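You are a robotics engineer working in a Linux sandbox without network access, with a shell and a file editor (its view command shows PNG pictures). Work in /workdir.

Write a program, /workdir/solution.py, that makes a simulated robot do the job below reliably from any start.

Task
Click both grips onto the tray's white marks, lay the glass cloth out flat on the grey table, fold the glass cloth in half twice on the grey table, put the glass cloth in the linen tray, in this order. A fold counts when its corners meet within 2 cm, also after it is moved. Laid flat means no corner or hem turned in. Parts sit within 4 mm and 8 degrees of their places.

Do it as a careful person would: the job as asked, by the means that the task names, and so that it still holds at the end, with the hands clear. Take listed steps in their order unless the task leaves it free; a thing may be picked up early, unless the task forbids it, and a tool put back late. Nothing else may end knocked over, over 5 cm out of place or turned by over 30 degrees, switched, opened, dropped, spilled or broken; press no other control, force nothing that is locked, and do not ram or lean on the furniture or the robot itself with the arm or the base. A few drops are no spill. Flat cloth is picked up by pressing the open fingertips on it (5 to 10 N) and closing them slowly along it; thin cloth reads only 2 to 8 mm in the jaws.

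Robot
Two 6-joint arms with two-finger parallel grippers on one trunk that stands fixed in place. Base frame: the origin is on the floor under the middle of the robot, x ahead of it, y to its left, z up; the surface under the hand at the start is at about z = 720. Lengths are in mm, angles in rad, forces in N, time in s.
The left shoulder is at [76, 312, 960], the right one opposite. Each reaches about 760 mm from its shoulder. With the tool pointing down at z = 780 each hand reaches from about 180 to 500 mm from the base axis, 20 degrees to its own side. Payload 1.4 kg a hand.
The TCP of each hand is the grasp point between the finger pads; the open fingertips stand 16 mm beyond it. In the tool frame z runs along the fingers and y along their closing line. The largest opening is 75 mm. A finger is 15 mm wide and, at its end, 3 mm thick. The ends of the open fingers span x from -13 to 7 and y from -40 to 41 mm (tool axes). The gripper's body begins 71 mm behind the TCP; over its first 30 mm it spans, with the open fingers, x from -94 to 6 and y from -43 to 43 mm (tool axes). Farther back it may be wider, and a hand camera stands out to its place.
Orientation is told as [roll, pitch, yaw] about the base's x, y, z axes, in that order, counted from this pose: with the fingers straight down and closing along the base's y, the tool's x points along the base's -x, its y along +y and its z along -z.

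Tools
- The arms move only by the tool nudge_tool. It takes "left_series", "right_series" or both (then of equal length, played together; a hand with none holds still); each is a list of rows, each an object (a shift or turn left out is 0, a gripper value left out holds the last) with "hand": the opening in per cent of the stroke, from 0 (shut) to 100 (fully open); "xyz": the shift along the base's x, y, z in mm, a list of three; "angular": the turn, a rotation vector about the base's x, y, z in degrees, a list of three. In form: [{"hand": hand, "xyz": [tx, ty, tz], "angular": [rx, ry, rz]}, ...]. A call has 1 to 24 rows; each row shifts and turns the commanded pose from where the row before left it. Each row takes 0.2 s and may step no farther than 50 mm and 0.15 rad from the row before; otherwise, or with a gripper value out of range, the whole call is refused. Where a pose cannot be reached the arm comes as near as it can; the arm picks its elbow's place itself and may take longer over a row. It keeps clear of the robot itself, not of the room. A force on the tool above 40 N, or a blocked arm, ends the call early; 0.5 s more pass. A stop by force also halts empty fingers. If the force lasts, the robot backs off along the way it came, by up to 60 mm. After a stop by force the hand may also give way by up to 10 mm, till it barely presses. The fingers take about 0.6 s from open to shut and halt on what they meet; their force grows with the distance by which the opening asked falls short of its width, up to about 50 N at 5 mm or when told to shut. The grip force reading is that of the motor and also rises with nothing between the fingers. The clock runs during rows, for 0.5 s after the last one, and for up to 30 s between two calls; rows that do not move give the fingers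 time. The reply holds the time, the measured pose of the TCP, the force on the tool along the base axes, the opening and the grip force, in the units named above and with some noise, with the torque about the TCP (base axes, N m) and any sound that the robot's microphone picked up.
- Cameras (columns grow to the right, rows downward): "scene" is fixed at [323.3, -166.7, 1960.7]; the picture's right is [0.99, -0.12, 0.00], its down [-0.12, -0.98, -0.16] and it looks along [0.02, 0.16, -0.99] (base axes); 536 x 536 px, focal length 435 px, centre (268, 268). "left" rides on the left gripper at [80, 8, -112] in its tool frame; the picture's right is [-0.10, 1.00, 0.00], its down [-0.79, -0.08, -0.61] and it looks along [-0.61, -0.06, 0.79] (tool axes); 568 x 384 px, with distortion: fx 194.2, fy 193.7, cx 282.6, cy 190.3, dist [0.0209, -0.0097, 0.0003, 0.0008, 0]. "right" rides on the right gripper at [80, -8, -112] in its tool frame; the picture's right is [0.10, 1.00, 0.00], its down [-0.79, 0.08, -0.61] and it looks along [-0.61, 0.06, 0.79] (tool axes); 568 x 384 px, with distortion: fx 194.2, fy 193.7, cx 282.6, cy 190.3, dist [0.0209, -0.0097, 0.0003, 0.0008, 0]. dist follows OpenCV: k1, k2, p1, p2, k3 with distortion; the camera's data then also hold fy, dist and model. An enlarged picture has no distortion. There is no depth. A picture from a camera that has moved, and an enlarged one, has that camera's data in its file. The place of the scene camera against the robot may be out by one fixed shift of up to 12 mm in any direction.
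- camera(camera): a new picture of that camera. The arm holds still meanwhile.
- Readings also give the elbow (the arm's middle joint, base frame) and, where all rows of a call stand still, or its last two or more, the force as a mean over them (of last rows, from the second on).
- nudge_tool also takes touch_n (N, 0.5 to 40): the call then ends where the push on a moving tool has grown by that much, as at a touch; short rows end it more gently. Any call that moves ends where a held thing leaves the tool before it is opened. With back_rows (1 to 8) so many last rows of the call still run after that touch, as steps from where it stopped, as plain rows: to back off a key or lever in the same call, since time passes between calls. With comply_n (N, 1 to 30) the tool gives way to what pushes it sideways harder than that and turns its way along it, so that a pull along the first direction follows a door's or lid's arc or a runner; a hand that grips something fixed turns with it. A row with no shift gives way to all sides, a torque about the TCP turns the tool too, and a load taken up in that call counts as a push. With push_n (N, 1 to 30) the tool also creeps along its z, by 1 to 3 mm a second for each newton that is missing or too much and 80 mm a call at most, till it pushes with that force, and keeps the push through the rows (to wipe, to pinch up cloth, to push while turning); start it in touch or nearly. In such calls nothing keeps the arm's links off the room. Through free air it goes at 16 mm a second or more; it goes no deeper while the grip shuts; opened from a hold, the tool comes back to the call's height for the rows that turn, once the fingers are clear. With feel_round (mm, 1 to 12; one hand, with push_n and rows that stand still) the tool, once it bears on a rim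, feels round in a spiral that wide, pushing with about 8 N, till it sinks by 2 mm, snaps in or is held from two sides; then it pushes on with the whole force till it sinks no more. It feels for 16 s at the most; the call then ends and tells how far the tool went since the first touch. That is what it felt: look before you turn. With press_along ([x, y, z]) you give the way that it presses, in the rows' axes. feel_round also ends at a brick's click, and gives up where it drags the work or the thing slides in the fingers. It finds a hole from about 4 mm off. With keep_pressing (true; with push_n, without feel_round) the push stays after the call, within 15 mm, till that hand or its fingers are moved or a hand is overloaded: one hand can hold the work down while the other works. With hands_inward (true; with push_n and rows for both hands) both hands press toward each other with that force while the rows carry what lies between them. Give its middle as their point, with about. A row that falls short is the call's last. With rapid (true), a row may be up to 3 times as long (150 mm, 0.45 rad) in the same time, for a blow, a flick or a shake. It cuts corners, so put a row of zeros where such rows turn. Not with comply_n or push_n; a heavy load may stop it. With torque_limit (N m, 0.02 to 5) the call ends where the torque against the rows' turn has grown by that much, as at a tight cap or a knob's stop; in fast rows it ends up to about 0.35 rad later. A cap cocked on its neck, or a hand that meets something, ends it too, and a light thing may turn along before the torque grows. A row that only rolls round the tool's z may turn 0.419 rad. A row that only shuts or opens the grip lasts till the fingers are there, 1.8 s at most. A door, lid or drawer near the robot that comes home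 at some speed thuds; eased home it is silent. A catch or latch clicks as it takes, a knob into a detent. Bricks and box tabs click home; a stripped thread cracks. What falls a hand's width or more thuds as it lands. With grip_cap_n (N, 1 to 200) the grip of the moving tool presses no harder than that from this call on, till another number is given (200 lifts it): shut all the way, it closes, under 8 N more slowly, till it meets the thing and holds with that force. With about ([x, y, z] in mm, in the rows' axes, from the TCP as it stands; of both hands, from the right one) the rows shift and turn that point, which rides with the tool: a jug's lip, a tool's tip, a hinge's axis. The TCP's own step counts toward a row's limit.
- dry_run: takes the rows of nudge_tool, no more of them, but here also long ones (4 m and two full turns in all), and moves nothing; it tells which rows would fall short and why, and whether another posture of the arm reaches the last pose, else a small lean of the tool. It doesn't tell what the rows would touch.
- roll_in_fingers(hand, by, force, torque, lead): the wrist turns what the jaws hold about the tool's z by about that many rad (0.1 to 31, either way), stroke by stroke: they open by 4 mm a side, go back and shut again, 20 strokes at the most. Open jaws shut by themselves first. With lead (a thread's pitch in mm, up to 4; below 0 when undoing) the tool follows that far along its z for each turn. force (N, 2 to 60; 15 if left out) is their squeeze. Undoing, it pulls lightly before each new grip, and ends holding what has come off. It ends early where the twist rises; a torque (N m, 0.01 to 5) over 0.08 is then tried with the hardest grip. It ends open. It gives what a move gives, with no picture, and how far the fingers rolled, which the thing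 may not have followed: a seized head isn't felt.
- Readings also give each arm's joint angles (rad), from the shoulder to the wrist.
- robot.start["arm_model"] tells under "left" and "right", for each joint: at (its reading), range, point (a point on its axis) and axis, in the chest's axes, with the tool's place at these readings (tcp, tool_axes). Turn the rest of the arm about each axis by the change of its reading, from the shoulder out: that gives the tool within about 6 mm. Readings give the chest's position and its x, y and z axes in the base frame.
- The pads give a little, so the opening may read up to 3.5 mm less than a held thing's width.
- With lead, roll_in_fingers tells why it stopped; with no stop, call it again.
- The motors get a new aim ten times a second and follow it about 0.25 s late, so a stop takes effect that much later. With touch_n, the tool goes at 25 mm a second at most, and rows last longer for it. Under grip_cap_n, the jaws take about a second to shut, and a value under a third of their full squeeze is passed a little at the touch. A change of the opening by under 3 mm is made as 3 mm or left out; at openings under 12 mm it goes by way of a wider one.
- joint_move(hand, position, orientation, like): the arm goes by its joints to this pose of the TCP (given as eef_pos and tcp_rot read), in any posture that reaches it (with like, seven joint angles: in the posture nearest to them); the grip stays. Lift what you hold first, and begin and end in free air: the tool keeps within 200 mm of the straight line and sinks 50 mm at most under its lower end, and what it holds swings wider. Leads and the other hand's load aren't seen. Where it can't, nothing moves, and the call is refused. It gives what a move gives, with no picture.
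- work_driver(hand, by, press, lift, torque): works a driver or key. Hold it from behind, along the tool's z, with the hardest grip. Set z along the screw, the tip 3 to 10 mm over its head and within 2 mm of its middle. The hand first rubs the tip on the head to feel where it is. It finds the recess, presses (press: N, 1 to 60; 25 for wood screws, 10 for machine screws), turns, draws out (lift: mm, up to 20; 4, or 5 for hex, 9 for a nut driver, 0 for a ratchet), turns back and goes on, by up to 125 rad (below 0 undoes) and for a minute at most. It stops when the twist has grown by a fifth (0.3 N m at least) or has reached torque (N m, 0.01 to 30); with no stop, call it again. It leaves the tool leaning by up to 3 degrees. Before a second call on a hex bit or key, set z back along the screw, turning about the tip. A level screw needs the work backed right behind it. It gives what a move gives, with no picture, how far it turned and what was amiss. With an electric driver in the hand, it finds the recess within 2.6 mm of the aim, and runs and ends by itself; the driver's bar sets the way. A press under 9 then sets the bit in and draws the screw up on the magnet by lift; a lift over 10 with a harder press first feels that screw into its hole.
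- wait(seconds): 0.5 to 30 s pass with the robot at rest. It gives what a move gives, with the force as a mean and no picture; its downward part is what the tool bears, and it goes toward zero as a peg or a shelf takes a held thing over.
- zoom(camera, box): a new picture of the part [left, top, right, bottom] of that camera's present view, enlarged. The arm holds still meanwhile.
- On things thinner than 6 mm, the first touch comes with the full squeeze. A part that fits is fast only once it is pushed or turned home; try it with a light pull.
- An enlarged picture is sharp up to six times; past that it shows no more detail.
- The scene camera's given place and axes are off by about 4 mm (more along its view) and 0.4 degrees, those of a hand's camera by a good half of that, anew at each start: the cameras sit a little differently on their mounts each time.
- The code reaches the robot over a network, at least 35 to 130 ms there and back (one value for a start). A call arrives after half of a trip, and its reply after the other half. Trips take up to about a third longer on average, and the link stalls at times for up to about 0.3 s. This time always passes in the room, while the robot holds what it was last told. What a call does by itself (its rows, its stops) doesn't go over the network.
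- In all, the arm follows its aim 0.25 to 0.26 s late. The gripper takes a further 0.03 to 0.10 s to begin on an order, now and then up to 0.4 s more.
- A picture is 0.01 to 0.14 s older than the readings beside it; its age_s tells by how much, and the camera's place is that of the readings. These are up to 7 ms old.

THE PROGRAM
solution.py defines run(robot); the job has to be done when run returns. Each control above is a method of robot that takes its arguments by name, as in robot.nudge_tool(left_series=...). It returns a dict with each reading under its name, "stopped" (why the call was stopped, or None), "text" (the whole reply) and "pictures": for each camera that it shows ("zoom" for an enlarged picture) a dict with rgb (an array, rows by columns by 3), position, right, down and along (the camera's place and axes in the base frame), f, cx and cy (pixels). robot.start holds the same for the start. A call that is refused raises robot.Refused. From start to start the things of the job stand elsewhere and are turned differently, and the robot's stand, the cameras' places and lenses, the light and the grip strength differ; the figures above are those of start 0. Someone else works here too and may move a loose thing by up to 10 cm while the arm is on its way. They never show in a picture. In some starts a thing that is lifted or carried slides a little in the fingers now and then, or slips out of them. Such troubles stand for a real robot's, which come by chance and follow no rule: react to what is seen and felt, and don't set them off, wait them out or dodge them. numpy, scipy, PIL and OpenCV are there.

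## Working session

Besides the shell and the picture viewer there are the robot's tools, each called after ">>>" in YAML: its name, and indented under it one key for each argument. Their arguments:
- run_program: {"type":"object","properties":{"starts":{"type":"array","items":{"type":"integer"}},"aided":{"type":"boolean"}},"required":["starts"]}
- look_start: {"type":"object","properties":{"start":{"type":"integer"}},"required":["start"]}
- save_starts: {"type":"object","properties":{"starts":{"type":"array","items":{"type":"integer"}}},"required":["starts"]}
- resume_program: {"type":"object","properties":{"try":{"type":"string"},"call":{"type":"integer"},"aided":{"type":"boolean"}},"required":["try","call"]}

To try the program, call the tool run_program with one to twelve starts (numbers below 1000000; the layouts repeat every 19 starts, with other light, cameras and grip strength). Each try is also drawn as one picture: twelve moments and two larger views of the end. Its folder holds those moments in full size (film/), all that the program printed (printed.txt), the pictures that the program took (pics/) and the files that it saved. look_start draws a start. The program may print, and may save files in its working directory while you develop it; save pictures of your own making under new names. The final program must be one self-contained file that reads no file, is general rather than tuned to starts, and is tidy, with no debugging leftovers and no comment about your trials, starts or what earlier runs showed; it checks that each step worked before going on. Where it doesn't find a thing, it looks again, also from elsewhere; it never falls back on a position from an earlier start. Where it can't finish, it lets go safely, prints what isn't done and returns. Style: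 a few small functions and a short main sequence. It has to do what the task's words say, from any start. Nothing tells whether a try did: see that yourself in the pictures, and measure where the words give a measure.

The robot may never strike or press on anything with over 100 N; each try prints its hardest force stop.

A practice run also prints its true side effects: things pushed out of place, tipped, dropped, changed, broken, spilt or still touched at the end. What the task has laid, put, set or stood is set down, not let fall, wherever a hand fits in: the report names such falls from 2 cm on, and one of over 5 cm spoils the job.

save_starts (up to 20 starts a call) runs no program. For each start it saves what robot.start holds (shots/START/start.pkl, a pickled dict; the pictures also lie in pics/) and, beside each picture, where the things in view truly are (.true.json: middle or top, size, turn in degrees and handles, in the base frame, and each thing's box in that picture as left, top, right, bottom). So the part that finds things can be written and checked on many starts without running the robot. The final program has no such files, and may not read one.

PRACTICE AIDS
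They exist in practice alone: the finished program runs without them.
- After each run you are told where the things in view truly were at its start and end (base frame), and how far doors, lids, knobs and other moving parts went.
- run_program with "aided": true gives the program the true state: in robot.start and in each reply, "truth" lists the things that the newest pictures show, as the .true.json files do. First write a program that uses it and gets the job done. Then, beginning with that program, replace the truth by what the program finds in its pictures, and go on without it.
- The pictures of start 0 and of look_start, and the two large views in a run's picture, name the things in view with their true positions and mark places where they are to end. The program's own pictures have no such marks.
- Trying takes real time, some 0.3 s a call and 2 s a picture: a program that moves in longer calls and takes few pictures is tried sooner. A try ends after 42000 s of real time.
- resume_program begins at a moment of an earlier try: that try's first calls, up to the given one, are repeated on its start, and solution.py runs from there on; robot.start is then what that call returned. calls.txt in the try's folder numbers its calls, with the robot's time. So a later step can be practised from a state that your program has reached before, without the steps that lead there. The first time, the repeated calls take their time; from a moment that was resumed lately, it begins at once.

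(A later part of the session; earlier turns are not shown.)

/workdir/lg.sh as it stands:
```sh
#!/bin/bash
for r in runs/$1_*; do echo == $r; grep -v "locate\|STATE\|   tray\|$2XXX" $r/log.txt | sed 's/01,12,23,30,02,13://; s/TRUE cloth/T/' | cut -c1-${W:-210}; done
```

>>> run_program:
  starts: [0,9,17]
  aided: true

```text
start 0: the program ran to its end; ended at 117 s after 70 calls; force stops 0; side effects: none; picture: runs/031_start0/film.png
truly, at the start (base frame, mm): linen tray middle [442.0, 261.0, 740.0], turned -90.0 degrees; tray grip middle [393.0, 281.0, 736.0], turned -90.0 degrees; tray grip middle [492.0, 241.0, 736.0], turned -90.0 degrees; glass cloth middle [489.0, -268.0, 738.0], its own corners [[434.0, -154.0, 721.0], [576.0, -178.0, 721.0], [482.0, -300.0, 743.0], [325.0, -360.0, 722.0]], 30% lying open; grey table top [597.0, -61.0, 720.0], turned -90.0 degrees; linen tray top [442.0, 261.0, 725.0], turned 0.0 degrees
truly, at the end (base frame, mm): linen tray middle [442.0, 261.0, 740.0], turned -90.0 degrees; tray grip middle [393.0, 281.0, 736.0], turned -90.0 degrees; tray grip middle [492.0, 241.0, 736.0], turned -90.0 degrees; glass cloth middle [476.0, -142.0, 721.0], its own corners [[311.0, 106.0, 721.0], [640.0, 97.0, 722.0], [637.0, -392.0, 721.0], [314.0, -377.0, 722.0]], 99% lying open; grey table top [597.0, -61.0, 720.0], turned -90.0 degrees; linen tray top [442.0, 261.0, 725.0], turned 0.0 degrees
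FAILED Trouble('a place is out of reach')

start 9: the program ran to its end; ended at 108 s after 71 calls; force stops 0; side effects: none; picture: runs/031_start9/film.png
truly, at the start (base frame, mm): linen tray middle [505.0, 218.0, 740.0], turned -92.0 degrees; tray grip middle [456.0, 240.0, 736.0], turned -92.0 degrees; tray grip middle [555.0, 196.0, 736.0], turned -92.0 degrees; glass cloth middle [539.0, -318.0, 738.0], its own corners [[484.0, -204.0, 721.0], [626.0, -228.0, 721.0], [532.0, -350.0, 743.0], [375.0, -410.0, 722.0]], 30% lying open; grey table top [647.0, -111.0, 720.0], turned -90.0 degrees; linen tray top [505.0, 218.0, 725.0], turned -2.0 degrees
truly, at the end (base frame, mm): linen tray middle [505.0, 218.0, 740.0], turned -92.0 degrees; tray grip middle [456.0, 240.0, 736.0], turned -92.0 degrees; tray grip middle [555.0, 196.0, 736.0], turned -92.0 degrees; glass cloth middle [474.0, -186.0, 721.0], its own corners [[322.0, 72.0, 721.0], [651.0, 39.0, 721.0], [623.0, -443.0, 721.0], [298.0, -417.0, 723.0]], 98% lying open; grey table top [647.0, -111.0, 720.0], turned -90.0 degrees; linen tray top [505.0, 218.0, 725.0], turned -2.0 degrees
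FAILED Trouble('a place on the cloth is out of reach')

start 17: the program ran to its end; ended at 117 s after 75 calls; force stops 0; side effects: none; picture: runs/031_start17/film.png
truly, at the start (base frame, mm): linen tray middle [397.0, 372.0, 740.0], turned -91.0 degrees; tray grip middle [348.0, 393.0, 736.0], turned -91.0 degrees; tray grip middle [447.0, 351.0, 736.0], turned -91.0 degrees; glass cloth middle [439.0, -168.0, 738.0], its own corners [[384.0, -54.0, 721.0], [526.0, -78.0, 721.0], [432.0, -200.0, 743.0], [275.0, -260.0, 722.0]], 30% lying open; grey table top [547.0, 39.0, 720.0], turned -90.0 degrees; linen tray top [397.0, 372.0, 725.0], turned -1.0 degrees
truly, at the end (base frame, mm): linen tray middle [397.0, 372.0, 740.0], turned -91.0 degrees; tray grip middle [348.0, 393.0, 736.0], turned -91.0 degrees; tray grip middle [447.0, 351.0, 736.0], turned -91.0 degrees; glass cloth middle [471.0, -82.0, 721.0], its own corners [[297.0, 159.0, 721.0], [624.0, 166.0, 721.0], [642.0, -325.0, 721.0], [312.0, -327.0, 721.0]], 97% lying open; grey table top [547.0, 39.0, 720.0], turned -90.0 degrees; linen tray top [397.0, 372.0, 725.0], turned -1.0 degrees
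FAILED Trouble('a place is out of reach')
```

```bash
cd /workdir && ./lg.sh 031 'corners\|close' | tail -80; cat dev/s4.py
```

```text
== runs/031_start0
   T [[434, -154, 721], [576, -178, 721], [482, -300, 743], [325, -360, 722]] 0.3 784.0  [144.  155.6 169.4 233.1 155.3 310. ] {}
   close right [(0.95, [-17.4, -77.4], -21, 'left', True), (0.87, [-5.2, -9.3], -21, 'left', True)]
   pinch right off [-0.3 -0.1  2.2] [-2.5 -2.  -2. ] tilt [-0.2 -0.6] F 11.7 w 3.0
   widths [2.8]
   T [[386, 4, 721], [586, -126, 721], [487, -294, 732], [319, -376, 722]] 0.48 771.0  [238.5 195.3 187.2 385.9 314.8 365.8] {}
   close right [(0.91, [-5.9, -11.1], -21, 'right', True)]
   close left [(0.97, [2.9, -8.4], 3, 'left', True)]
   pinch right off [0.5 1.1 1. ] [-0.7  0.3 -1.7] tilt [-0.1 -0.3] F 12.6 w 2.8
   pinch left off [ 2.5 -2.4  8.1] [ 4.6 -7.6  5.5] tilt [-0.4 -1. ] F 14.5 w 2.1
   widths [2.5, 2.1]
   span 442.0 422.8
hung 714 t=88.3 left [ 711.2   57.8 1065.2] lag [-2.6 -8.6 -8.5] [-0.3  0.7 -1.2] F [ 3.8 -2.4  0.4] w 2.1
hung 714 t=88.3 right [ 712.2 -365.  1073.6] lag [-2.1  9.6  0.2] [0.5 0.4 1.2] F [-4.8  1.6 -2.4] w 2.5
   T [[311, 106, 721], [640, 97, 722], [637, -392, 721], [314, -377, 722]] 0.99 735.0  [329.1 489.  323.3 483.  595.2 575.3] {}
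   flat? [477.1 323.8 484.9 327.5] [592.6 568.8] 0.961
   lengths [446 472 481 487 485 483 484 483 485] middles [19.2  6.9 -0.9 -0.6  0.1  0.4  0.6  0.4  0.1] [-4.5 -0.3]
   note: 110.3 ['left hand out of reach, approached as far as the arm can: row 15 (row 15: the arm would meet the other arm; short by 21.0 mm and 0.017 rad)', 'the right forearm leant on something, up to 4 N']
   T [[311, 106, 721], [640, 97, 722], [637, -392, 721], [314, -377, 722]] 0.99 735.0  [329.1 489.  323.3 483.  595.2 575.3] {}
   box (array([ 484.3, -145.5,  722. ]), [494.4176940917969, 319.7833557128906], 89.85956573486328)
== runs/031_start17
   T [[384, -54, 721], [526, -78, 721], [432, -200, 743], [275, -260, 722]] 0.3 784.0  [144.  155.6 169.4 233.1 155.3 310. ] {}
   close right [(0.94, [-16.5, -77.8], -21, 'left', True), (0.91, [-5.0, -10.5], -18, 'left', True)]
   note: 37.0 ['stopped in row 3 (right hand): the held thing left the tool; the commanded pose is now the measured one']
   pinch right off [-0.3  0.9  1.4] [-2.  -2.6 -0.6] tilt [ 0.2 -0.8] F 16.1 w 2.8
   widths [2.8]
   T [[333, 106, 721], [530, -33, 721], [436, -195, 733], [270, -274, 722]] 0.46 773.0  [241.1 187.7 184.2 385.2 318.4 354.5] {}
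   close right [(0.93, [-5.8, -4.5], -24, 'right', True)]
   close left [(0.88, [2.4, -10.8], -6, 'left', True)]
   pinch right off [ 0.5 -0.5  1.5] [ 1.6 -0.3 -0.1] tilt [-0.   0.3] F 11.2 w 1.8
   pinch left off [ 0.3 -1.4  1.2] [ 2.7 -3.7  0.7] tilt [-0.1 -0.2] F 16.8 w 2.3
   widths [1.8, 2.3]
   span 442.0 422.3
hung 724 t=89.8 left [ 724.3  110.1 1066.1] lag [ 1.4 -7.3 -6. ] [-0.6  0.8 -1.4] F [13.6 -7.2  2.4] w 2.2
hung 724 t=89.8 right [ 722.8 -312.2 1072.9] lag [-0.6 10.9  2.3] [0.5 0.2 1.4] F [-0.9  1.9 -1.4] w 1.7
   T [[297, 159, 721], [624, 166, 721], [642, -325, 721], [312, -327, 721]] 0.97 729.0  [327.1 491.3 330.  486.2 594.4 583.4] {}
   flat? [486.  332.8 493.1 325.3] [597.  582.6] 0.983
   lengths [476 484 484 487 487 486 488 490 491] middles [ 4.7  1.5  0.3 -0.6  0.2  0.2  0.   0.6 -0.1] [-2.9 -0.1]
   note: 110.8 ['left hand out of reach, approached as far as the arm can: row 14 (row 14: the arm would meet the other arm; short by 24.0 mm and 0.017 rad)']
   T [[297, 159, 721], [624, 166, 721], [642, -325, 721], [312, -327, 721]] 0.97 729.0  [327.1 491.3 330.  486.2 594.4 583.4] {}
   box (array([490.3, -93.7, 722. ]), [496.8266906738281, 325.8963928222656], -88.33569967746735)
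== runs/031_start9
   T [[484, -204, 721], [626, -228, 721], [532, -350, 743], [375, -410, 722]] 0.3 784.0  [144.  155.6 169.4 233.1 155.3 310. ] {}
   close right [(0.95, [-18.1, -73.3], -15, 'left', True), (0.9, [-5.3, -5.1], -18, 'left', True)]
   pinch right off [ 1.8 -0.1  3.2] [-0.9 -4.9  0.3] tilt [ 0.2 -0.8] F 12.9 w 2.2
   widths [1.9]
   T [[437, -51, 721], [607, -137, 721], [537, -341, 724], [373, -416, 722]] 0.45 763.0  [190.5 215.7 180.3 370.6 306.8 364.1] {}
   close right [(0.91, [-5.0, -5.7], -30, 'right', True)]
   close left [(0.88, [0.9, -7.9], -12, 'left', True)]
   pinch right off [ 1.6 -0.9  3.4] [ 0.5 -1.1  1.1] tilt [-0.  -0.2] F 13.0 w 2.9
   pinch left off [ 1.3 -0.2  6.4] [ 1.4 -3.9  3.5] tilt [-0.3 -0.4] F 13.1 w 2.9
   widths [2.6, 2.9]
   span 442.0 425.7
hung 684 t=86.0 left [ 681.8   20.7 1066.6] lag [-2.1 -8.9 -6.6] [ 0.1  0.6 -1.3] F [12.3 -8.4  2.6] w 2.9
hung 684 t=86.0 right [ 684.8 -405.  1072.1] lag [-0.   7.8 -0.5] [0.2 0.2 1.3] F [-8.3  4.  -1.1] w 2.6
   T [[322, 72, 721], [651, 39, 721], [623, -443, 721], [298, -417, 723]] 0.98 728.0  [330.7 482.8 326.  489.6 596.5 576.7] {}
   flat? [490.6 329.5 485.1 331.1] [601.4 576.7] 0.983
   lengths [487 491 494 494 487 489 487 484 484] middles [ 3.   0.9 -0.6 -0.6  0.8  0.8  0.7  1.2  0.2] [-1.5 -1.1]
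   T [[322, 72, 721], [651, 39, 721], [623, -443, 721], [298, -417, 723]] 0.98 728.0  [330.7 482.8 326.  489.6 596.5 576.7] {}
   box (array([ 470.7, -184.6,  722. ]), [502.88604736328125, 322.9280700683594], 86.84117889404297)

def spread(rig, middle):
    for _ in range(5):
        cloth = Cloth(rig)
        flat = cloth.flat_corners()
        dump(rig)
        if flat:
            return cloth, flat
        corners = corner_pair(cloth.corners(), 0)
        left = corners["left"]
        if norm(left.place - corners["right"].place) < 300:
            target = left.place + 130 * heading(left.inward + 135)
            draw_out(rig, "right", left, (max(target[0], 350), target[1]))
        else:
            hang_and_lay(rig, corners, middle)
    raise Trouble("not flat")

def first_fold(rig, cloth, flat, edge):
    near, far = cloth.middle_line(*(flat["left"] + flat["right"]) / 2)
    fold(rig, cloth, {"left": near, "right": far}, dict.fromkeys(HANDS, 180), LONG / 2, (470, min(edge - 60, 30)), heading(90))

def second_fold(rig):
    cloth = Cloth(rig); dump(rig)
    centre, size, line = cloth.box()
    print("   box", centre, size, line)
    ends = {h: cloth.stripe_border(centre - STRIPE / 2 * heading(line) + side_of(h) * (size[1] / 2 - 25) * heading(line + 90), line) + side_of(h) * 25 * heading(line + 90) for h in HANDS}
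    print("   ends", ends)
    fold(rig, cloth, ends, {"left": 180, "right": 0}, SHORT / 2, (330, centre[1]), heading(180))

def run(robot):
    rig = Rig(robot)
    park(rig)
    tray = find_tray(rig, (NEAR, FAR))
    sight_tray(rig, tray)
    edge = min(tray.point(a, -125, 0)[1] for a in (-150, 150))
    middle = min(-100, edge - 283)
    try:
        cloth, flat = spread(rig, middle)
        first_fold(rig, cloth, flat, edge)
        second_fold(rig)
    except (Trouble, IndexError, TypeError) as t:
        builtins.print("FAILED", repr(t))
        let_go(rig, HANDS)
    print("   box", Cloth(rig).box())
    dump(rig)
```

```bash
cd /workdir && cat src/0_dev.py src/1_core.py
```

```text
# DEV-BEGIN
import pickle, time, builtins
LOG = open("log.txt", "a", buffering=1) if __name__ != "__main__" else None
def print(*a, **k):
    builtins.print(*a, **k, file=LOG)
def notes(reply):
    extra = [l for l in reply["text"].split("\n") if not l.startswith(("t:", "left_", "right_", "chest", "left joints allow", "right joints allow", "stops so far"))]
    if extra: print("   note:", reply["t"], [e[:150] for e in extra])

COUNT = [0]
def save(name, image):
    COUNT[0] += 1
    cv2.imwrite(f"d{COUNT[0]:03d}_{name}.png", np.clip(image[:, :, ::-1], 0, 255).astype(np.uint8))

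def show_fit(rig, hand, view, points, change, after, fitted, seen, before):
    e = rig.error(hand, rig.joints(hand)); sd = np.sqrt(np.diag(after))
    print(f"   locate#{COUNT[0] + 1}", hand, "chg", change[:3], np.degrees(change[3:]), "err", e[:3], np.degrees(e[3:]), "sd", sd[:3], np.degrees(sd[3:]), "fit", fitted, "/", seen, "chi", round(change @ np.linalg.solve(before, change), 1))
    im = view.image.copy()
    for q in view.pixels(points)[::3]:
        if 0 <= q[0] < im.shape[1] - 1 and 0 <= q[1] < im.shape[0] - 1: im[int(q[1] + 0.5), int(q[0] + 0.5)] = (255, 0, 0)
    save("loc_" + hand, im)

def show(rig, tag, hands=HANDS):
    for h in hands:
        print(f"{tag} t={rig.now['t']} {h}", rig.pose(h).pos, "lag", rig.read(h).pos - rig.aim[h].pos, np.degrees(turn_between(rig.aim[h].rot, rig.read(h).rot)), "F", np.array(rig.now[h + "_contact_force"]), "w", rig.width(h))

def true_things(rig, name):
    return [x for x in (getattr(rig, "truth", None) or []) if x["name"] == name]

def true_corners(rig):
    for t in true_things(rig, "glass cloth"):
        c = np.array(t["own_corners"])
        print("   TRUE cloth", c.astype(int).tolist(), t["lies_open"], t["top_z"], "01,12,23,30,02,13:", np.array([norm(c[i] - c[j]) for i, j in ((0, 1), (1, 2), (2, 3), (3, 0), (0, 2), (1, 3))]), {k: v for k, v in t.items() if k not in ("name", "centre", "corners", "own_corners", "top_z", "lies_open")})
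        return c

def dump(rig):
    print("STATE", rig.now["t"], repr(dict(state=rig.calibration.state.round(5).tolist())))

def true_grips(rig, tag=""):
    trays = [t for t in true_things(rig, "linen tray") if "centre" in t]
    for g in true_things(rig, "tray grip"):
        if trays and (not tag or g["centre"][2] > 740):
            t = trays[0]; d = np.array(g["centre"]) - t["centre"]
            print("   TRUE grip", tag, "in tray", np.array([d @ heading(t["yaw"] + 90), d @ heading(t["yaw"] + 180)]), g["foot_top_z"], "yaw", wrap(g["yaw"] - t["yaw"], 180), "tilt", g["tilt"], "tray", t["centre"][:2], t["yaw"] + 90)
# DEV-END

# DEV-BEGIN
def restore(rig, state):
    rig.calibration.state = np.array(state); rig.calibration.spread *= 0.15
S17 = [-3e-05, -0.00263, 0.00853, -0.06736, -0.00308, 0.07092, -0.0169, 0.00509, -0.02083, -0.02843, 0.01307, 0.01047, -3.3957, -8.29311, -0.1647]
# DEV-END
# DEV-BEGIN
def peek(rig, hand="left"):
    v = rig.glance(hand); c = true_things(rig, "glass cloth")
    print("   peek", np.array(c[0]["own_corners"]).astype(int).tolist() if c else None)
    save("peek", v.image)
# DEV-END
"""Click two grips onto a tray, spread a glass cloth, fold it twice and lay it in the tray.

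All places are in the frame of the scene camera's picture. The hand cameras are matched against what
that picture shows, and a running estimate of the arms' joint errors turns such places into commands.
"""
import copy
from collections import namedtuple
from contextlib import suppress
from itertools import product

import cv2
import numpy as np
from scipy import ndimage
from scipy.spatial import cKDTree
from scipy.spatial.transform import Rotation

np.set_printoptions(precision=1, suppress=True, linewidth=170)  # DEV
HANDS = ("left", "right")
UP = np.array([0.0, 0.0, 1.0])
TOOL_DOWN = np.diag([-1.0, 1.0, -1.0])
TABLE = 720.0
TIP = 16.5  # from the TCP down to where the fingertips touch
STROKE = 75.0
TRUNK = 238.0  # how far ahead an upright wrist has to stay to clear the robot
JOINT_STIFFNESS = np.array([70.0, 70.0, 70.0, 8.7, 8.7, 8.7])  # N m per rad

Pose = namedtuple("Pose", "pos rot")
norm = np.linalg.norm


class Trouble(Exception):
    """A step did not go as planned."""


# ---------------------------------------------------------------- geometry

def unit(vector):
    return np.asarray(vector, float) / (norm(vector) + 1e-12)


def turn(rotation_vector):
    return cv2.Rodrigues(np.asarray(rotation_vector, float))[0]


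def turn_between(start, end):
    return Rotation.from_matrix(end @ start.T).as_rotvec()


def heading(degrees):
    return np.array([np.cos(np.radians(degrees)), np.sin(np.radians(degrees)), 0.0])


def bearing(vector):
    return np.degrees(np.arctan2(vector[1], vector[0]))


def wrap(degrees, period=360.0):
    return (degrees + period / 2) % period - period / 2


def at(place, z):
    return np.array([place[0], place[1], z], float)


def raised(pose, height):
    return Pose(pose.pos + height * UP, pose.rot)


def facing(degrees, lean=0.0):
    """The tool with its camera behind it and its fingers leaning toward a bearing; it closes across that."""
    return turn(np.radians(degrees) * UP) @ turn([0.0, -np.radians(lean), 0.0]) @ TOOL_DOWN


# ---------------------------------------------------------------- the robot

class Arm:
    """Kinematics of one arm."""

    def __init__(self, model, chest):
        self.real = [i for i, axis in enumerate(model["axis"]) if norm(axis) > 0.5]
        self.home = np.array(model["at"])[self.real]
        self.low, self.high = np.array(model["range"])[self.real].T
        self.points = np.array(model["point"])[self.real] + chest
        self.axes = np.array([unit(model["axis"][i]) for i in self.real])
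        self.tool = Pose(np.array(model["tcp"]) + chest, np.array(model["tool_axes"]).T)

    def forward(self, joints):
        """The tool's pose, and its shift and turn per rad of each joint."""
        rot, shift, points, axes = np.eye(3), np.zeros(3), [], []
        for axis, point, angle in zip(self.axes, self.points, joints - self.home):
            points.append(rot @ point + shift)
            axes.append(rot @ axis)
            step = turn(axis * angle)
            shift, rot = shift + rot @ (point - step @ point), rot @ step
        pose = Pose(rot @ self.tool.pos + shift, rot @ self.tool.rot)
        return pose, np.vstack([np.cross(axes, pose.pos - np.array(points)).T, np.array(axes).T])

    def solve(self, pose, margin=0.0):
        """The joint angles that come nearest to a pose, and whether they reach it."""
        low, high = self.low + margin * np.array([1, 1, 5, 1, 1, 1]), self.high - margin
        scale = np.repeat([1.0, 200.0], 3)
        joints = self.home.copy()
        for _ in range(25):
            now, slopes = self.forward(joints)
            miss, slopes = scale * np.r_[pose.pos - now.pos, turn_between(now.rot, pose.rot)], scale[:, None] * slopes
            if norm(miss) < 0.3:
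                return joints, True
            step = np.linalg.solve(slopes.T @ slopes + 30 * np.eye(6), slopes.T @ miss)
            joints = np.clip(joints + step * min(1.0, 0.5 / np.abs(step).max()), low, high)
        return joints, False


class Calibration:
    """A Kalman filter for both arms' joint errors and the scene camera's shift."""

    FIRST = np.radians([0.7, 0.7, 1.0, 2.5, 2.0, 2.5])
    DRIFT = np.radians([0.25, 0.25, 0.35, 0.9, 0.6, 0.6])

    def __init__(self):
        self.state = np.zeros(15)
        self.spread = np.diag(np.r_[self.FIRST, self.FIRST, 9.0, 9.0, 1.5] ** 2)
        self.posture = {}

    @staticmethod
    def effect(hand, slopes):
        blocks = [slopes * (hand == other) for other in HANDS]
        return np.hstack(blocks + [np.eye(6, 3)])

    def error(self, hand, slopes):
        return self.effect(hand, slopes) @ self.state

    def doubt(self, hand, joints, slopes):
        """The covariance of the error at a new posture."""
        share = min(1.0, 0.1 + norm(joints - self.posture.get(hand, joints)))
        self.posture[hand] = joints
        own = np.arange(6) + 6 * HANDS.index(hand)
        self.spread[own, own] += share * self.DRIFT ** 2
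        effect = self.effect(hand, slopes)
        return effect @ self.spread @ effect.T

    def learn(self, hand, slopes, change, before, after):
        gain = self.spread @ self.effect(hand, slopes).T @ np.linalg.inv(before)
        self.state += gain @ change
        self.spread -= gain @ (before - after) @ gain.T


class Rig:
    """The robot with its commanded poses, its latest readings and its calibration."""

    def __init__(self, robot):
        self.robot, self.now = robot, robot.start
        if "left_eef_pos" not in self.now:  # DEV
            self.now = robot.wait(seconds=0.5)  # DEV
        if "scene" not in robot.start["pictures"]:  # DEV
            robot.start["pictures"]["scene"] = robot.camera(camera="scene")["pictures"]["scene"]  # DEV
        self.scene = View(robot.start["pictures"]["scene"])
        self.arms = {h: Arm(robot.start["arm_model"][h], np.array(self.now["chest position"])) for h in HANDS}
        self.aim = {h: self.read(h) for h in HANDS}
        self.trim = {h: np.zeros(6) for h in HANDS}  # what the joints' sag and friction take from a command just now
        self.jolted = set()  # hands whose command is not known well since a stop
        self.clicks = 0
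        self.calibration = Calibration()

    def read(self, hand):
        rot = Rotation.from_euler("xyz", self.now[hand + "_tcp_rot"]).as_matrix() @ TOOL_DOWN
        return Pose(np.array(self.now[hand + "_eef_pos"]), rot)

    def joints(self, hand):
        return np.array(self.now[hand + "_joint angles"])[self.arms[hand].real]

    def width(self, hand):
        return self.now[hand + "_grip_width"]

    def error(self, hand, joints):
        return self.calibration.error(hand, self.arms[hand].forward(joints)[1])

    def pose(self, hand):
        """Where the tool truly is, as far as is known."""
        read, error = self.read(hand), self.error(hand, self.joints(hand))
        return Pose(read.pos + error[:3], turn(error[3:]) @ read.rot)

    def command(self, hand, pose, load=(0.0, 0.0, 0.0)):
        """The command that brings the tool truly to a pose, also where a load (N) acts on its fingertips."""
        arm = self.arms[hand]
        slopes = arm.forward(arm.solve(pose)[0])[1]
        torques = slopes.T @ np.r_[load, np.cross(-TIP * UP, load)] / 1000
        change = self.trim[hand] - self.calibration.error(hand, slopes) - slopes @ (torques / JOINT_STIFFNESS)
        return Pose(pose.pos + change[:3], turn(change[3:]) @ pose.rot)

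    def reaches(self, hand, pose, load=(0.0, 0.0, 0.0)):
        goal = self.command(hand, pose, load)
        overhang = 42 * max(0.0, -goal.rot[0, 0]) + 105 * min(goal.rot[0, 2], 0.55)
        return goal.pos[0] - overhang > TRUNK and self.arms[hand].solve(goal, 0.08)[1]

    def play(self, rows, **options):
        """Send rows; a stop, a slip or a row that falls short is trouble."""
        for first in range(0, len(next(iter(rows.values()))), 24):
            self.now = self.robot.nudge_tool(**{h + "_series": r[first:first + 24] for h, r in rows.items()}, **options)
            notes(self.now)  # DEV
            self.clicks += any(line.startswith("heard") and ("snap" in line or "click" in line) for line in self.now["text"].splitlines())
            if self.now["stopped"] or "out of reach" in self.now["text"]:
                self.aim.update({h: self.read(h) for h in rows})
                self.jolted.update(rows)
                raise Trouble(self.now["stopped"] or "a place is out of reach")

    def steer(self, paths, step=30.0, **options):
        """Play paths of commanded poses, at most step mm a row."""
        rows = {h: [] for h in paths}
        for goals in zip(*paths.values()):
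            legs = {h: (goal.pos - self.aim[h].pos, turn_between(self.aim[h].rot, goal.rot)) for h, goal in zip(paths, goals)}
            count = int(max(max(norm(shift) / step, norm(spin) / min(0.14, 0.006 * step)) for shift, spin in legs.values())) + 1
            for hand, (shift, spin) in legs.items():
                rows[hand] += [{"xyz": (shift / count).tolist(), "angular": np.degrees(spin / count).tolist()}] * count
            self.aim.update(zip(paths, goals))
        self.play(rows, **options)

    def move(self, paths, step=30.0, load=(0.0, 0.0, 0.0), **options):
        """Move hands together through true poses: one pose or a list of them for each."""
        paths = {h: [path] if isinstance(path, Pose) else path for h, path in paths.items()}
        self.steer({h: [self.command(h, pose, load) for pose in path] for h, path in paths.items()}, step, **options)

    def travel(self, goals):
        """Move hands through free air the way that their joints turn, rising or sinking evenly."""
        paths = {}
        for hand, goal in goals.items():
            arm, start = self.arms[hand], self.pose(hand)
            self.trim[hand] = np.zeros(6)
            if hand in self.jolted:
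                self.jolted.remove(hand)
                self.aim[hand] = self.read(hand)
            first, last = arm.solve(start)[0], arm.solve(goal)[0]
            between = {share: arm.forward(first + share * (last - first))[0] for share in (0.25, 0.5, 0.75)}
            paths[hand] = [Pose(at(pose.pos, start.pos[2] + share * (goal.pos - start.pos)[2]), pose.rot) for share, pose in between.items()] + [goal]
        self.move(paths, step=48)

    def settle(self, goals, within=1.0, tries=4):
        """Go to poses in free air and work off what the soft joints fall short of them."""
        self.move(goals, step=15)
        for _ in range(tries):
            misses = {h: np.r_[goal.pos - self.pose(h).pos, turn_between(self.pose(h).rot, goal.rot)] for h, goal in goals.items()}
            if all(norm(miss[:3]) < within and norm(miss[3:]) < 0.009 * within for miss in misses.values()):
                return
            for hand, miss in misses.items():
                self.trim[hand] += 0.9 * miss
            self.move(goals)

    def press(self, goals, force):
        """Bear down on what the tools rest on at these poses, without skidding."""
        self.move(goals, step=7, load=force * UP)

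    def unload(self, hands):
        """Take the push off the tools, so that they cannot spring forward."""
        with suppress(Trouble):
            self.steer({h: [raised(self.read(h), 2)] for h in hands}, step=20)

    def jaws(self, hands, *openings, **options):
        self.play({h: [{"hand": 100 * mm / STROKE} for mm in openings] for h in hands}, **options)

    def look(self, centre, half):
        """An enlarged scene picture of a square on the table."""
        corners = self.scene.pixels([at(centre, TABLE) + 1.2 * half * heading(angle) for angle in range(0, 360, 30)])
        size = self.scene.image.shape[0]
        span = int(min(np.ptp(corners, axis=0).max(), size))
        left, top = np.clip(corners.mean(0) - span / 2, 0, size - span).astype(int).tolist()
        reply = self.robot.zoom(camera="scene", box=[left, top, left + span, top + span])
        self.truth = reply.get("truth")  # DEV
        return View(reply["pictures"]["zoom"])

    def glance(self, hand):
        """A picture of a hand's camera, placed where that camera truly is."""
        reply = self.robot.camera(camera=hand)
        self.truth = reply.get("truth")  # DEV
        return View(reply["pictures"][hand]).moved(self.read(hand).pos, self.error(hand, self.joints(hand)))

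    def locate(self, hand, outline, colour, blur=1.0):
        """Correct the calibration by matching a hand's picture to a known outline; gives the corrected picture."""
        view, pose, joints = self.glance(hand), self.pose(hand), self.joints(hand)
        places, normals = borders(colour(view.image))
        clear = clear_of_fingers(view, pose, self.width(hand), places)
        slopes = self.arms[hand].forward(joints)[1]
        before = self.calibration.doubt(hand, joints, slopes)
        points, tangents = outline(view)
        change, after, fitted = align(places[clear], normals[clear], lambda change: drawn(view.moved(pose.pos, change), points, tangents), before, blur)
        show_fit(self, hand, view.moved(pose.pos, change), points, change, after, fitted, clear.sum(), before)  # DEV
        if fitted < 60 or change @ np.linalg.solve(before, change) > 45:
            raise Trouble("the hand camera does not see things where they were")
        self.calibration.learn(hand, slopes, change, before, after)
        return view.moved(pose.pos, change)



PARKED = {"left": Pose(np.array([170.0, 520.0, 960.0]), facing(30)), "right": Pose(np.array([130.0, -80.0, 1010.0]), facing(75, 25))}


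def park(rig, hands=HANDS):
    """Take hands up and out of the scene camera's way."""
    poses = {h: rig.pose(h) for h in hands}
    with suppress(Trouble):
        rig.move({h: Pose(at(pose.pos, max(pose.pos[2], 830)), pose.rot) for h, pose in poses.items()}, step=40)
    rig.travel({h: PARKED[h] for h in hands})


def let_go(rig, hands):
    rig.unload(hands)
    with suppress(Trouble):
        rig.jaws(hands, max(34, *(rig.width(h) for h in hands)))
    park(rig, hands)
```

```bash
cd /workdir && cat src/4_see.py src/5_cloth.py
```

```text
# ---------------------------------------------------------------- seeing the cloth

CLOTH_LEVEL = TABLE + 2
LONG, SHORT = 492.0, 338.0
STRIPE, PERIOD = 14.0, 84.5  # white stripes run along the long side, the first one on its very edge

Corner = namedtuple("Corner", "score place inward hand hemmed")
Corner.__doc__ = "A corner that lies open. Looking inward along its short edge, it is on the side of that hand."


def side_of(hand):
    return 1 if hand == "left" else -1


def box_means(image, step):
    """A function that gives, for each cell, the mean over a box at given distances (mm) from it."""
    pad = int(100 / step)
    sums = cv2.integral(np.pad(image.astype(np.float32), pad, mode="edge"))

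    def mean(rows, cols):
        (top, bottom), (left, right) = (sorted(round(mm / step) + pad for mm in span) for span in (rows, cols))
        part = lambda row, col: sums[row:row + image.shape[0], col:col + image.shape[1]]
        return (part(bottom, right) - part(top, right) - part(bottom, left) + part(top, left)) / ((bottom - top) * (right - left))

    return mean


def find_corners(view, centre, half, bearings, step=2.0):
    """Corners of the cloth: a square green patch with bare table beyond it, told apart by the nearest stripe."""
    found = []
    for inward in bearings:
        points = grid(at(centre, CLOTH_LEVEL), half, inward, step)
        green, light = box_means(view.sample(points, greenness) > 0, step), box_means(view.sample(points, lightness) + 1, step)
        for hand in HANDS:
            way = -side_of(hand) * np.array([1, 1])
            square = (green((0, 12), way * (0, 44)) + green((0, 16), way * (0, 10)) - 1 - green((-10, 0), way * (0, 44))
                      - 2 * green((-26, -10), way * (-10, 44)) - green((-10, 16), way * (-10, 0)))
            bare = np.maximum(light((-26, -18), way * (2, 42)), light((-12, -2), way * (-12, -4)))
            hem = light((-10, -4), way * (2, 42)) / bare - 1
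            stripe = green((20, 58), way * (2, 30)) - green((72, 82), way * (2, 30))
            for hemmed, score in ((True, square - 5 * np.maximum(0.09 - hem, 0)), (False, square - 0.5 * (1 - stripe) - 5 * np.maximum(hem - 0.05, 0))):
                for cell in np.argwhere((score > 0.6) & (score == ndimage.maximum_filter(score, 9))):
                    place = points[tuple(cell)] - step / 2 * (heading(inward) + heading(inward + 90)) - hemmed * STRIPE * heading(inward)
                    found.append(Corner(score[tuple(cell)], place, wrap(inward), hand, hemmed))
    best = []
    for corner in sorted(found, key=lambda corner: -corner.score):
        if all(norm(corner.place - other.place) > 30 for other in best):
            best.append(corner)
    return best


class Cloth:
    """The cloth as the scene camera shows it."""

    def __init__(self, rig, centre=(480, -130), half=(330, 440)):
        points = grid(at(centre, CLOTH_LEVEL), half, step=3)
        green = rig.look(centre, max(half)).sample(points, greenness) > 0
        green = biggest(ndimage.binary_dilation(ndimage.binary_opening(green), iterations=4)) & green
        if green.sum() < 500:
            raise Trouble("the cloth is not in sight")
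        low, high = points[green].min(0), points[green].max(0)
        self.middle, self.half = (low + high) / 2, (high - low)[:2] / 2 + 45
        self.view = rig.look(self.middle, self.half.max())
        self.points = grid(self.middle, self.half)
        self.green = self.view.sample(self.points, greenness)
        self.mask = self.silhouette()
        save("cloth", (self.view.sample(self.points) * np.where(self.mask & ~ndimage.binary_erosion(self.mask), 0, 1)[..., None])[::-1, ::-1]); true_corners(rig)  # DEV

    def silhouette(self):
        """Green, and what is next to it and lighter than the table."""
        green = biggest(ndimage.binary_dilation(self.green > 0, iterations=10)) & (self.green > 0)
        gap, colours = ndimage.distance_transform_edt(~green), self.view.sample(self.points)
        light = lightness(colours)
        table = (gap > 22) & (np.ptp(colours, axis=2) < 0.15 * light) & (light > 0.6 * np.median(light[gap > 22]))
        ground = ndimage.gaussian_filter(light * table, 20) / (ndimage.gaussian_filter(table * 1.0, 20) + 1e-6)
        mask = ndimage.binary_closing(green | (gap < 18) & (light > 1.07 * ground), iterations=3)
        return biggest(ndimage.binary_opening(ndimage.binary_fill_holes(mask), iterations=2))

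    def outline(self, view):
        """The borders of the green, for a cloth that lies level."""
        places, normals = borders(self.green)
        points = self.points[0, 0] + np.c_[places[:, ::-1], np.zeros(len(places))]
        return points, np.c_[normals[:, 0], -normals[:, 1], np.zeros(len(places))]

    def corners(self):
        found = find_corners(self.view, self.middle, norm(self.half), range(0, 360, 6))
        print("   corners", [(round(float(k.score), 2), k.place[:2].astype(int).tolist(), int(k.inward), k.hand, k.hemmed) for k in found])  # DEV
        return found

    def flat_corners(self):
        """The near and the far corner on each hand's side, if the cloth lies flat and square to the robot."""
        corners = self.corners()
        near, far = corner_pair(corners, 0), corner_pair(corners, 180)
        if near and far:
            ring = np.array([near["left"].place, near["right"].place, far["left"].place, far["right"].place])
            sides, diagonals = norm(ring - np.roll(ring, -1, 0), axis=1), norm(ring[:2] - ring[2:], axis=1)
            area = (self.green > 0).sum() / (LONG * (SHORT - 4 * STRIPE))
            print("   flat?", sides, diagonals, round(area, 3))  # DEV
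            if np.abs(sides - [LONG, SHORT] * 2).max() < 22 and np.ptp(diagonals) < 35 and area > 0.93:
                return {"left": ring[[0, 3]], "right": ring[[1, 2]]}

    def middle_line(self, near, far):
        """The ends of the line that halves the stripes, judged where these lie smoothest."""
        points = grid((near + far) / 2, (SHORT / 2, LONG / 2 + 25), bearing(far - near))
        green = ndimage.binary_opening(self.view.sample(points, greenness) > 0, iterations=2)
        first, last = green.argmax(1), green.shape[1] - 1 - green[:, ::-1].argmax(1)
        rows = np.nonzero(green.sum(1) > 0.9 * LONG)[0]
        lengths = (last - first)[rows]
        fit = np.polyfit(rows, (first + last)[rows] / 2, 1, w=1 / (1 + ((np.percentile(lengths, 80) - lengths) / 4) ** 2))
        print("   lengths", lengths[::25], "middles", ((first + last)[rows] / 2 - np.polyval(fit, rows))[::25], np.polyval(fit, [0, SHORT]) - (green.shape[1] - 1) / 2)  # DEV
        across = heading(bearing(far - near) + 90)
        return [end + (np.polyval(fit, row) - (green.shape[1] - 1) / 2) * across for end, row in ((near, 0), (far, SHORT))]

    def stripe_border(self, place, degrees):
        """Where a stripe begins, within 9 mm of a place along a bearing."""
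        line = grid(place, (9, 6), degrees, 0.5)
        return line[np.argmin(np.abs(self.view.sample(line, greenness).mean(1) - 0.03))].mean(0)

    def box(self):
        """The middle, the sides (long one first) and the bearing of the smallest rectangle round the green."""
        centre, size, angle = cv2.minAreaRect(self.points[ndimage.binary_opening(self.green > 0, iterations=2)][:, :2].astype(np.float32))
        return at(centre, CLOTH_LEVEL), sorted(size)[::-1], wrap(angle + 90 * (size[0] < size[1]), 180)


def corner_pair(corners, degrees):
    """The corners of a long edge for both hands, where the cloth lies beyond that edge toward a bearing."""
    turned = [corner for corner in corners if abs(wrap(corner.inward - degrees)) < 50]
    for first in turned:
        for second in turned:
            apart = (first.place - second.place) @ heading(degrees + 90) * side_of(first.hand)
            if first.score > 0.8 and first.hand != second.hand and first.hemmed == second.hemmed and apart > 150:
                return {first.hand: first, second.hand: second}


# ---------------------------------------------------------------- handling the cloth

TOUCH = TABLE + TIP  # the TCP's height when the fingertips stand on the table
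PINCH = 34.0  # the opening with which a pinch begins
WIDE = 72.0  # the opening that gathers several layers
INSET = (23.0, 11.0)  # from a corner to its pinch: along the long edge, and inward
NEAR_EDGE = 315.0  # where the spread cloth is to begin, clear of the trunk


def sight_tray(rig, tray):
    """Learn both arms' errors from the tray, in postures like those for the cloth."""
    for hand in HANDS:
        for across, z, degrees, lean in ((-190, 880, 40, 25), (-170, 830, 15, 30)):
            place = tray.point(-110, across, z)
            rig.travel({hand: Pose(np.r_[max(place[0], 335), place[1:]], facing(degrees, lean))})
            rig.locate(hand, tray.outline, yellowness)
        park(rig, [hand])


def leaning(rig, hand, place, degrees, leans=(20, 27, 34, 41, 47, 10, 0, -10)):
    """The tool at a place with the first lean that reaches it."""
    for lean in leans:
        pose = Pose(place, facing(degrees, lean))
        if rig.reaches(hand, pose) and rig.reaches(hand, pose, 12 * UP) and rig.reaches(hand, raised(pose, 90)):
            return pose
    raise Trouble("a place on the cloth is out of reach")


def gather(rig, goals):
    """Shut the pressing fingers slowly. A call that ends as the cloth shifts under them is taken up again."""
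    for _ in range(6):
        with suppress(Trouble):
            rig.press(goals, 10)
            return rig.jaws(list(goals), *np.arange(max(rig.width(h) for h in goals) - 7, 11.5, -7), 0)
    raise Trouble("the fingers would not shut")


def pinch(rig, goals, least=0.8):
    """Press the open fingertips on the cloth, gather it between them and lift it a little."""
    hands = list(goals)
    rig.settle({h: raised(goal, 9) for h, goal in goals.items()}, within=1.1)
    rig.move({h: raised(goal, 1) for h, goal in goals.items()}, step=8)
    before = {h: rig.pose(h) for h in hands}  # DEV
    gather(rig, goals)
    for h in hands: print("   pinch", h, "off", before[h].pos - goals[h].pos, rig.pose(h).pos - goals[h].pos, "tilt", np.degrees([before[h].rot[2, 1], rig.pose(h).rot[2, 1]]), "F", rig.now[h + "_contact_force"][2], "w", rig.width(h))  # DEV
    rig.move({h: [goal, raised(goal, 25)] for h, goal in goals.items()}, step=15)
    print("   widths", [rig.width(h) for h in hands])  # DEV
    if min(rig.width(h) for h in hands) < least:
        raise Trouble("a pinch did not take")


def corner_pose(rig, hand, corner):
    place = corner.place - side_of(corner.hand) * INSET[0] * heading(corner.inward + 90) + INSET[1] * heading(corner.inward)
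    return leaning(rig, hand, at(place, TOUCH), corner.inward)


def pinch_corners(rig, corners):
    """Pinch a corner with each of the given hands, after a close look at it."""
    rig.jaws(list(corners), PINCH)
    above = {h: corner_pose(rig, h, corner) for h, corner in corners.items()}
    rig.travel({h: raised(pose, 90) for h, pose in above.items()})
    rig.move({h: raised(pose, 60) for h, pose in above.items()})
    goals = {}
    for hand, corner in corners.items():
        view = rig.glance(hand)
        seen = find_corners(view, corner.place, 90, corner.inward + np.arange(-12, 13, 3), step=1.0)
        print("   close", hand, [(round(float(k.score), 2), (k.place - corner.place)[:2].round(1).tolist(), int(k.inward), k.hand, k.hemmed) for k in seen])  # DEV
        seen = [other for other in seen if other[3:] == corner[3:] and norm(other.place - corner.place) < 30]
        if not seen:
            raise Trouble("the corner is no longer there")
        goals[hand] = corner_pose(rig, hand, seen[0])
    pinch(rig, goals)


def release(rig, goals, outward, sweep=21):
    """Open the fingers just over the table, away from the cloth's middle, so that the pinched pleat falls flat."""
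    rig.move({h: raised(goal, 5) for h, goal in goals.items()}, step=10)
    rows = {h: [{"hand": 100 * opening / STROKE, "xyz": (7 * outward[h]).tolist()} for opening in (14, 28, 42)] + [{}] for h in goals}
    rig.aim.update({h: Pose(rig.aim[h].pos + 21 * outward[h], rig.aim[h].rot) for h in goals})
    rig.play(rows)
    rig.move({h: [Pose(goal.pos + sweep * outward[h] + height * UP, goal.rot) for height in (6, 45)] for h, goal in goals.items()}, step=15)
    park(rig, list(goals))


def draw_out(rig, hand, corner, target):
    """Draw a corner low over the table to another place."""
    pinch_corners(rig, {hand: corner})
    end = leaning(rig, hand, at(target, TOUCH), 0)
    rig.move({hand: raised(end, 12)}, step=20)
    release(rig, {hand: end}, {hand: side_of(corner.hand) * heading(90)})


def through(*stages):
    return {h: [stage[h] for stage in stages] for h in stages[0]}


def tighten(rig, stage, span, most):
    """Draw the hands apart till the cloth holds them back; gives the span that keeps it just taut."""
    for span in np.arange(span + 12, most, 12):
        rig.move(stage(span), step=10)
        reached = (rig.pose("left").pos - rig.pose("right").pos)[1]
        if span - reached > 14:
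            break
    print("   span", span, round(reached, 1))  # DEV
    return reached + 5


def hang_and_lay(rig, corners, middle):
    """Lift the cloth by two corners till it hangs free, and draw it down over the table."""
    pinch_corners(rig, corners)

    def both(x, z, lean, span):
        return {h: Pose(np.array([x, middle + side_of(h) * span / 2, z]), facing(0, lean)) for h in HANDS}

    high, end, span = TOUCH + SHORT, NEAR_EDGE + INSET[1], LONG - 2 * INSET[0] - PINCH - 30
    far = next(x for x in range(int(end + SHORT + 60), 400, -10) if all(rig.reaches(h, pose) for h, pose in both(x + 8, high, 82, span).items()))
    rig.move(through(both(430, TOUCH + 170, 45, span - 20), both(540, high, 68, span), both(far, high, 82, span)), step=25)
    span = tighten(rig, lambda span: both(far, high, 82, span), span, LONG - 20)
    show(rig, f"hung {far}")  # DEV
    rig.move(through(both(end + 40, TOUCH + 25, 28, span), both(end, TOUCH + 8, 15, span)), step=20)
    release(rig, both(end, TOUCH, 15, span), {h: side_of(h) * heading(90) for h in HANDS})


def pinch_flat(rig, cloth, goals, opening=PINCH):
    """Pinch a cloth that lies level, after matching the hands' pictures to it."""
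    rig.jaws(list(goals), opening)
    rig.travel({h: raised(goal, 90) for h, goal in goals.items()})
    for height in (90, 45):
        rig.move({h: raised(goal, height) for h, goal in goals.items()})
        for hand in goals:
            rig.locate(hand, cloth.outline, greenness)
    pinch(rig, goals)


def holding(rig, hand, place, rot, way, tilt):
    """A pose for a hand that carries cloth: as it pinched, but tilted back from its way, and leant as its reach needs."""
    for more, lean in sorted(product(range(-30, 46, 7), range(-24, 41, 6)), key=lambda change: change[0] ** 2 + 2 * change[1] ** 2):
        pose = Pose(place, turn(np.radians(tilt + more) * np.cross(UP, way)) @ rot @ turn([0.0, -np.radians(lean), 0.0]))
        if rig.reaches(hand, pose):
            print("      holding", hand, place, tilt + more, lean)  # DEV
            return pose
    raise Trouble("a place for the cloth is out of reach")


def fold(rig, cloth, ends, facings, half, target, way):
    """Lift the cloth by the ends of its middle line, so that both halves hang together, and draw them down along a way."""
    line = unit(ends["left"] - ends["right"])
    square = np.cross(UP, way) * np.sign(np.cross(UP, way) @ line)
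    spin = turn(np.radians(wrap(bearing(square) - bearing(line))) * UP)
    goals = {h: leaning(rig, h, ends[h] - side_of(h) * 14 * line + (TIP - 1) * UP, bearing(line) + facings[h], (12, 20, 27, 34, 41, 0)) for h in HANDS}
    pinch_flat(rig, cloth, goals, WIDE)
    span, depth = norm(goals["left"].pos - goals["right"].pos) + 4, half - WIDE / 2

    def both(centre, height, tilt):
        return {h: holding(rig, h, at(centre + side_of(h) * span / 2 * square, TOUCH + height), spin @ goals[h].rot, way, tilt) for h in HANDS}

    end = at(target, 0) - WIDE / 2 * way
    start = end - (depth + 45) * way
    rig.move(through(both((ends["left"] + ends["right"]) / 2, 0.6 * depth, 5), both(start + 25 * way, depth + 18, 15), both(start, depth + 18, 20)), step=20)
    show(rig, "hung"); peek(rig)  # DEV
    rig.move(through(both(end - 22 * way, 22, 15), both(end, 9, 10)), step=15)
    peek(rig)  # DEV
    release(rig, both(end, 3, 2), dict.fromkeys(HANDS, way), 45)
```

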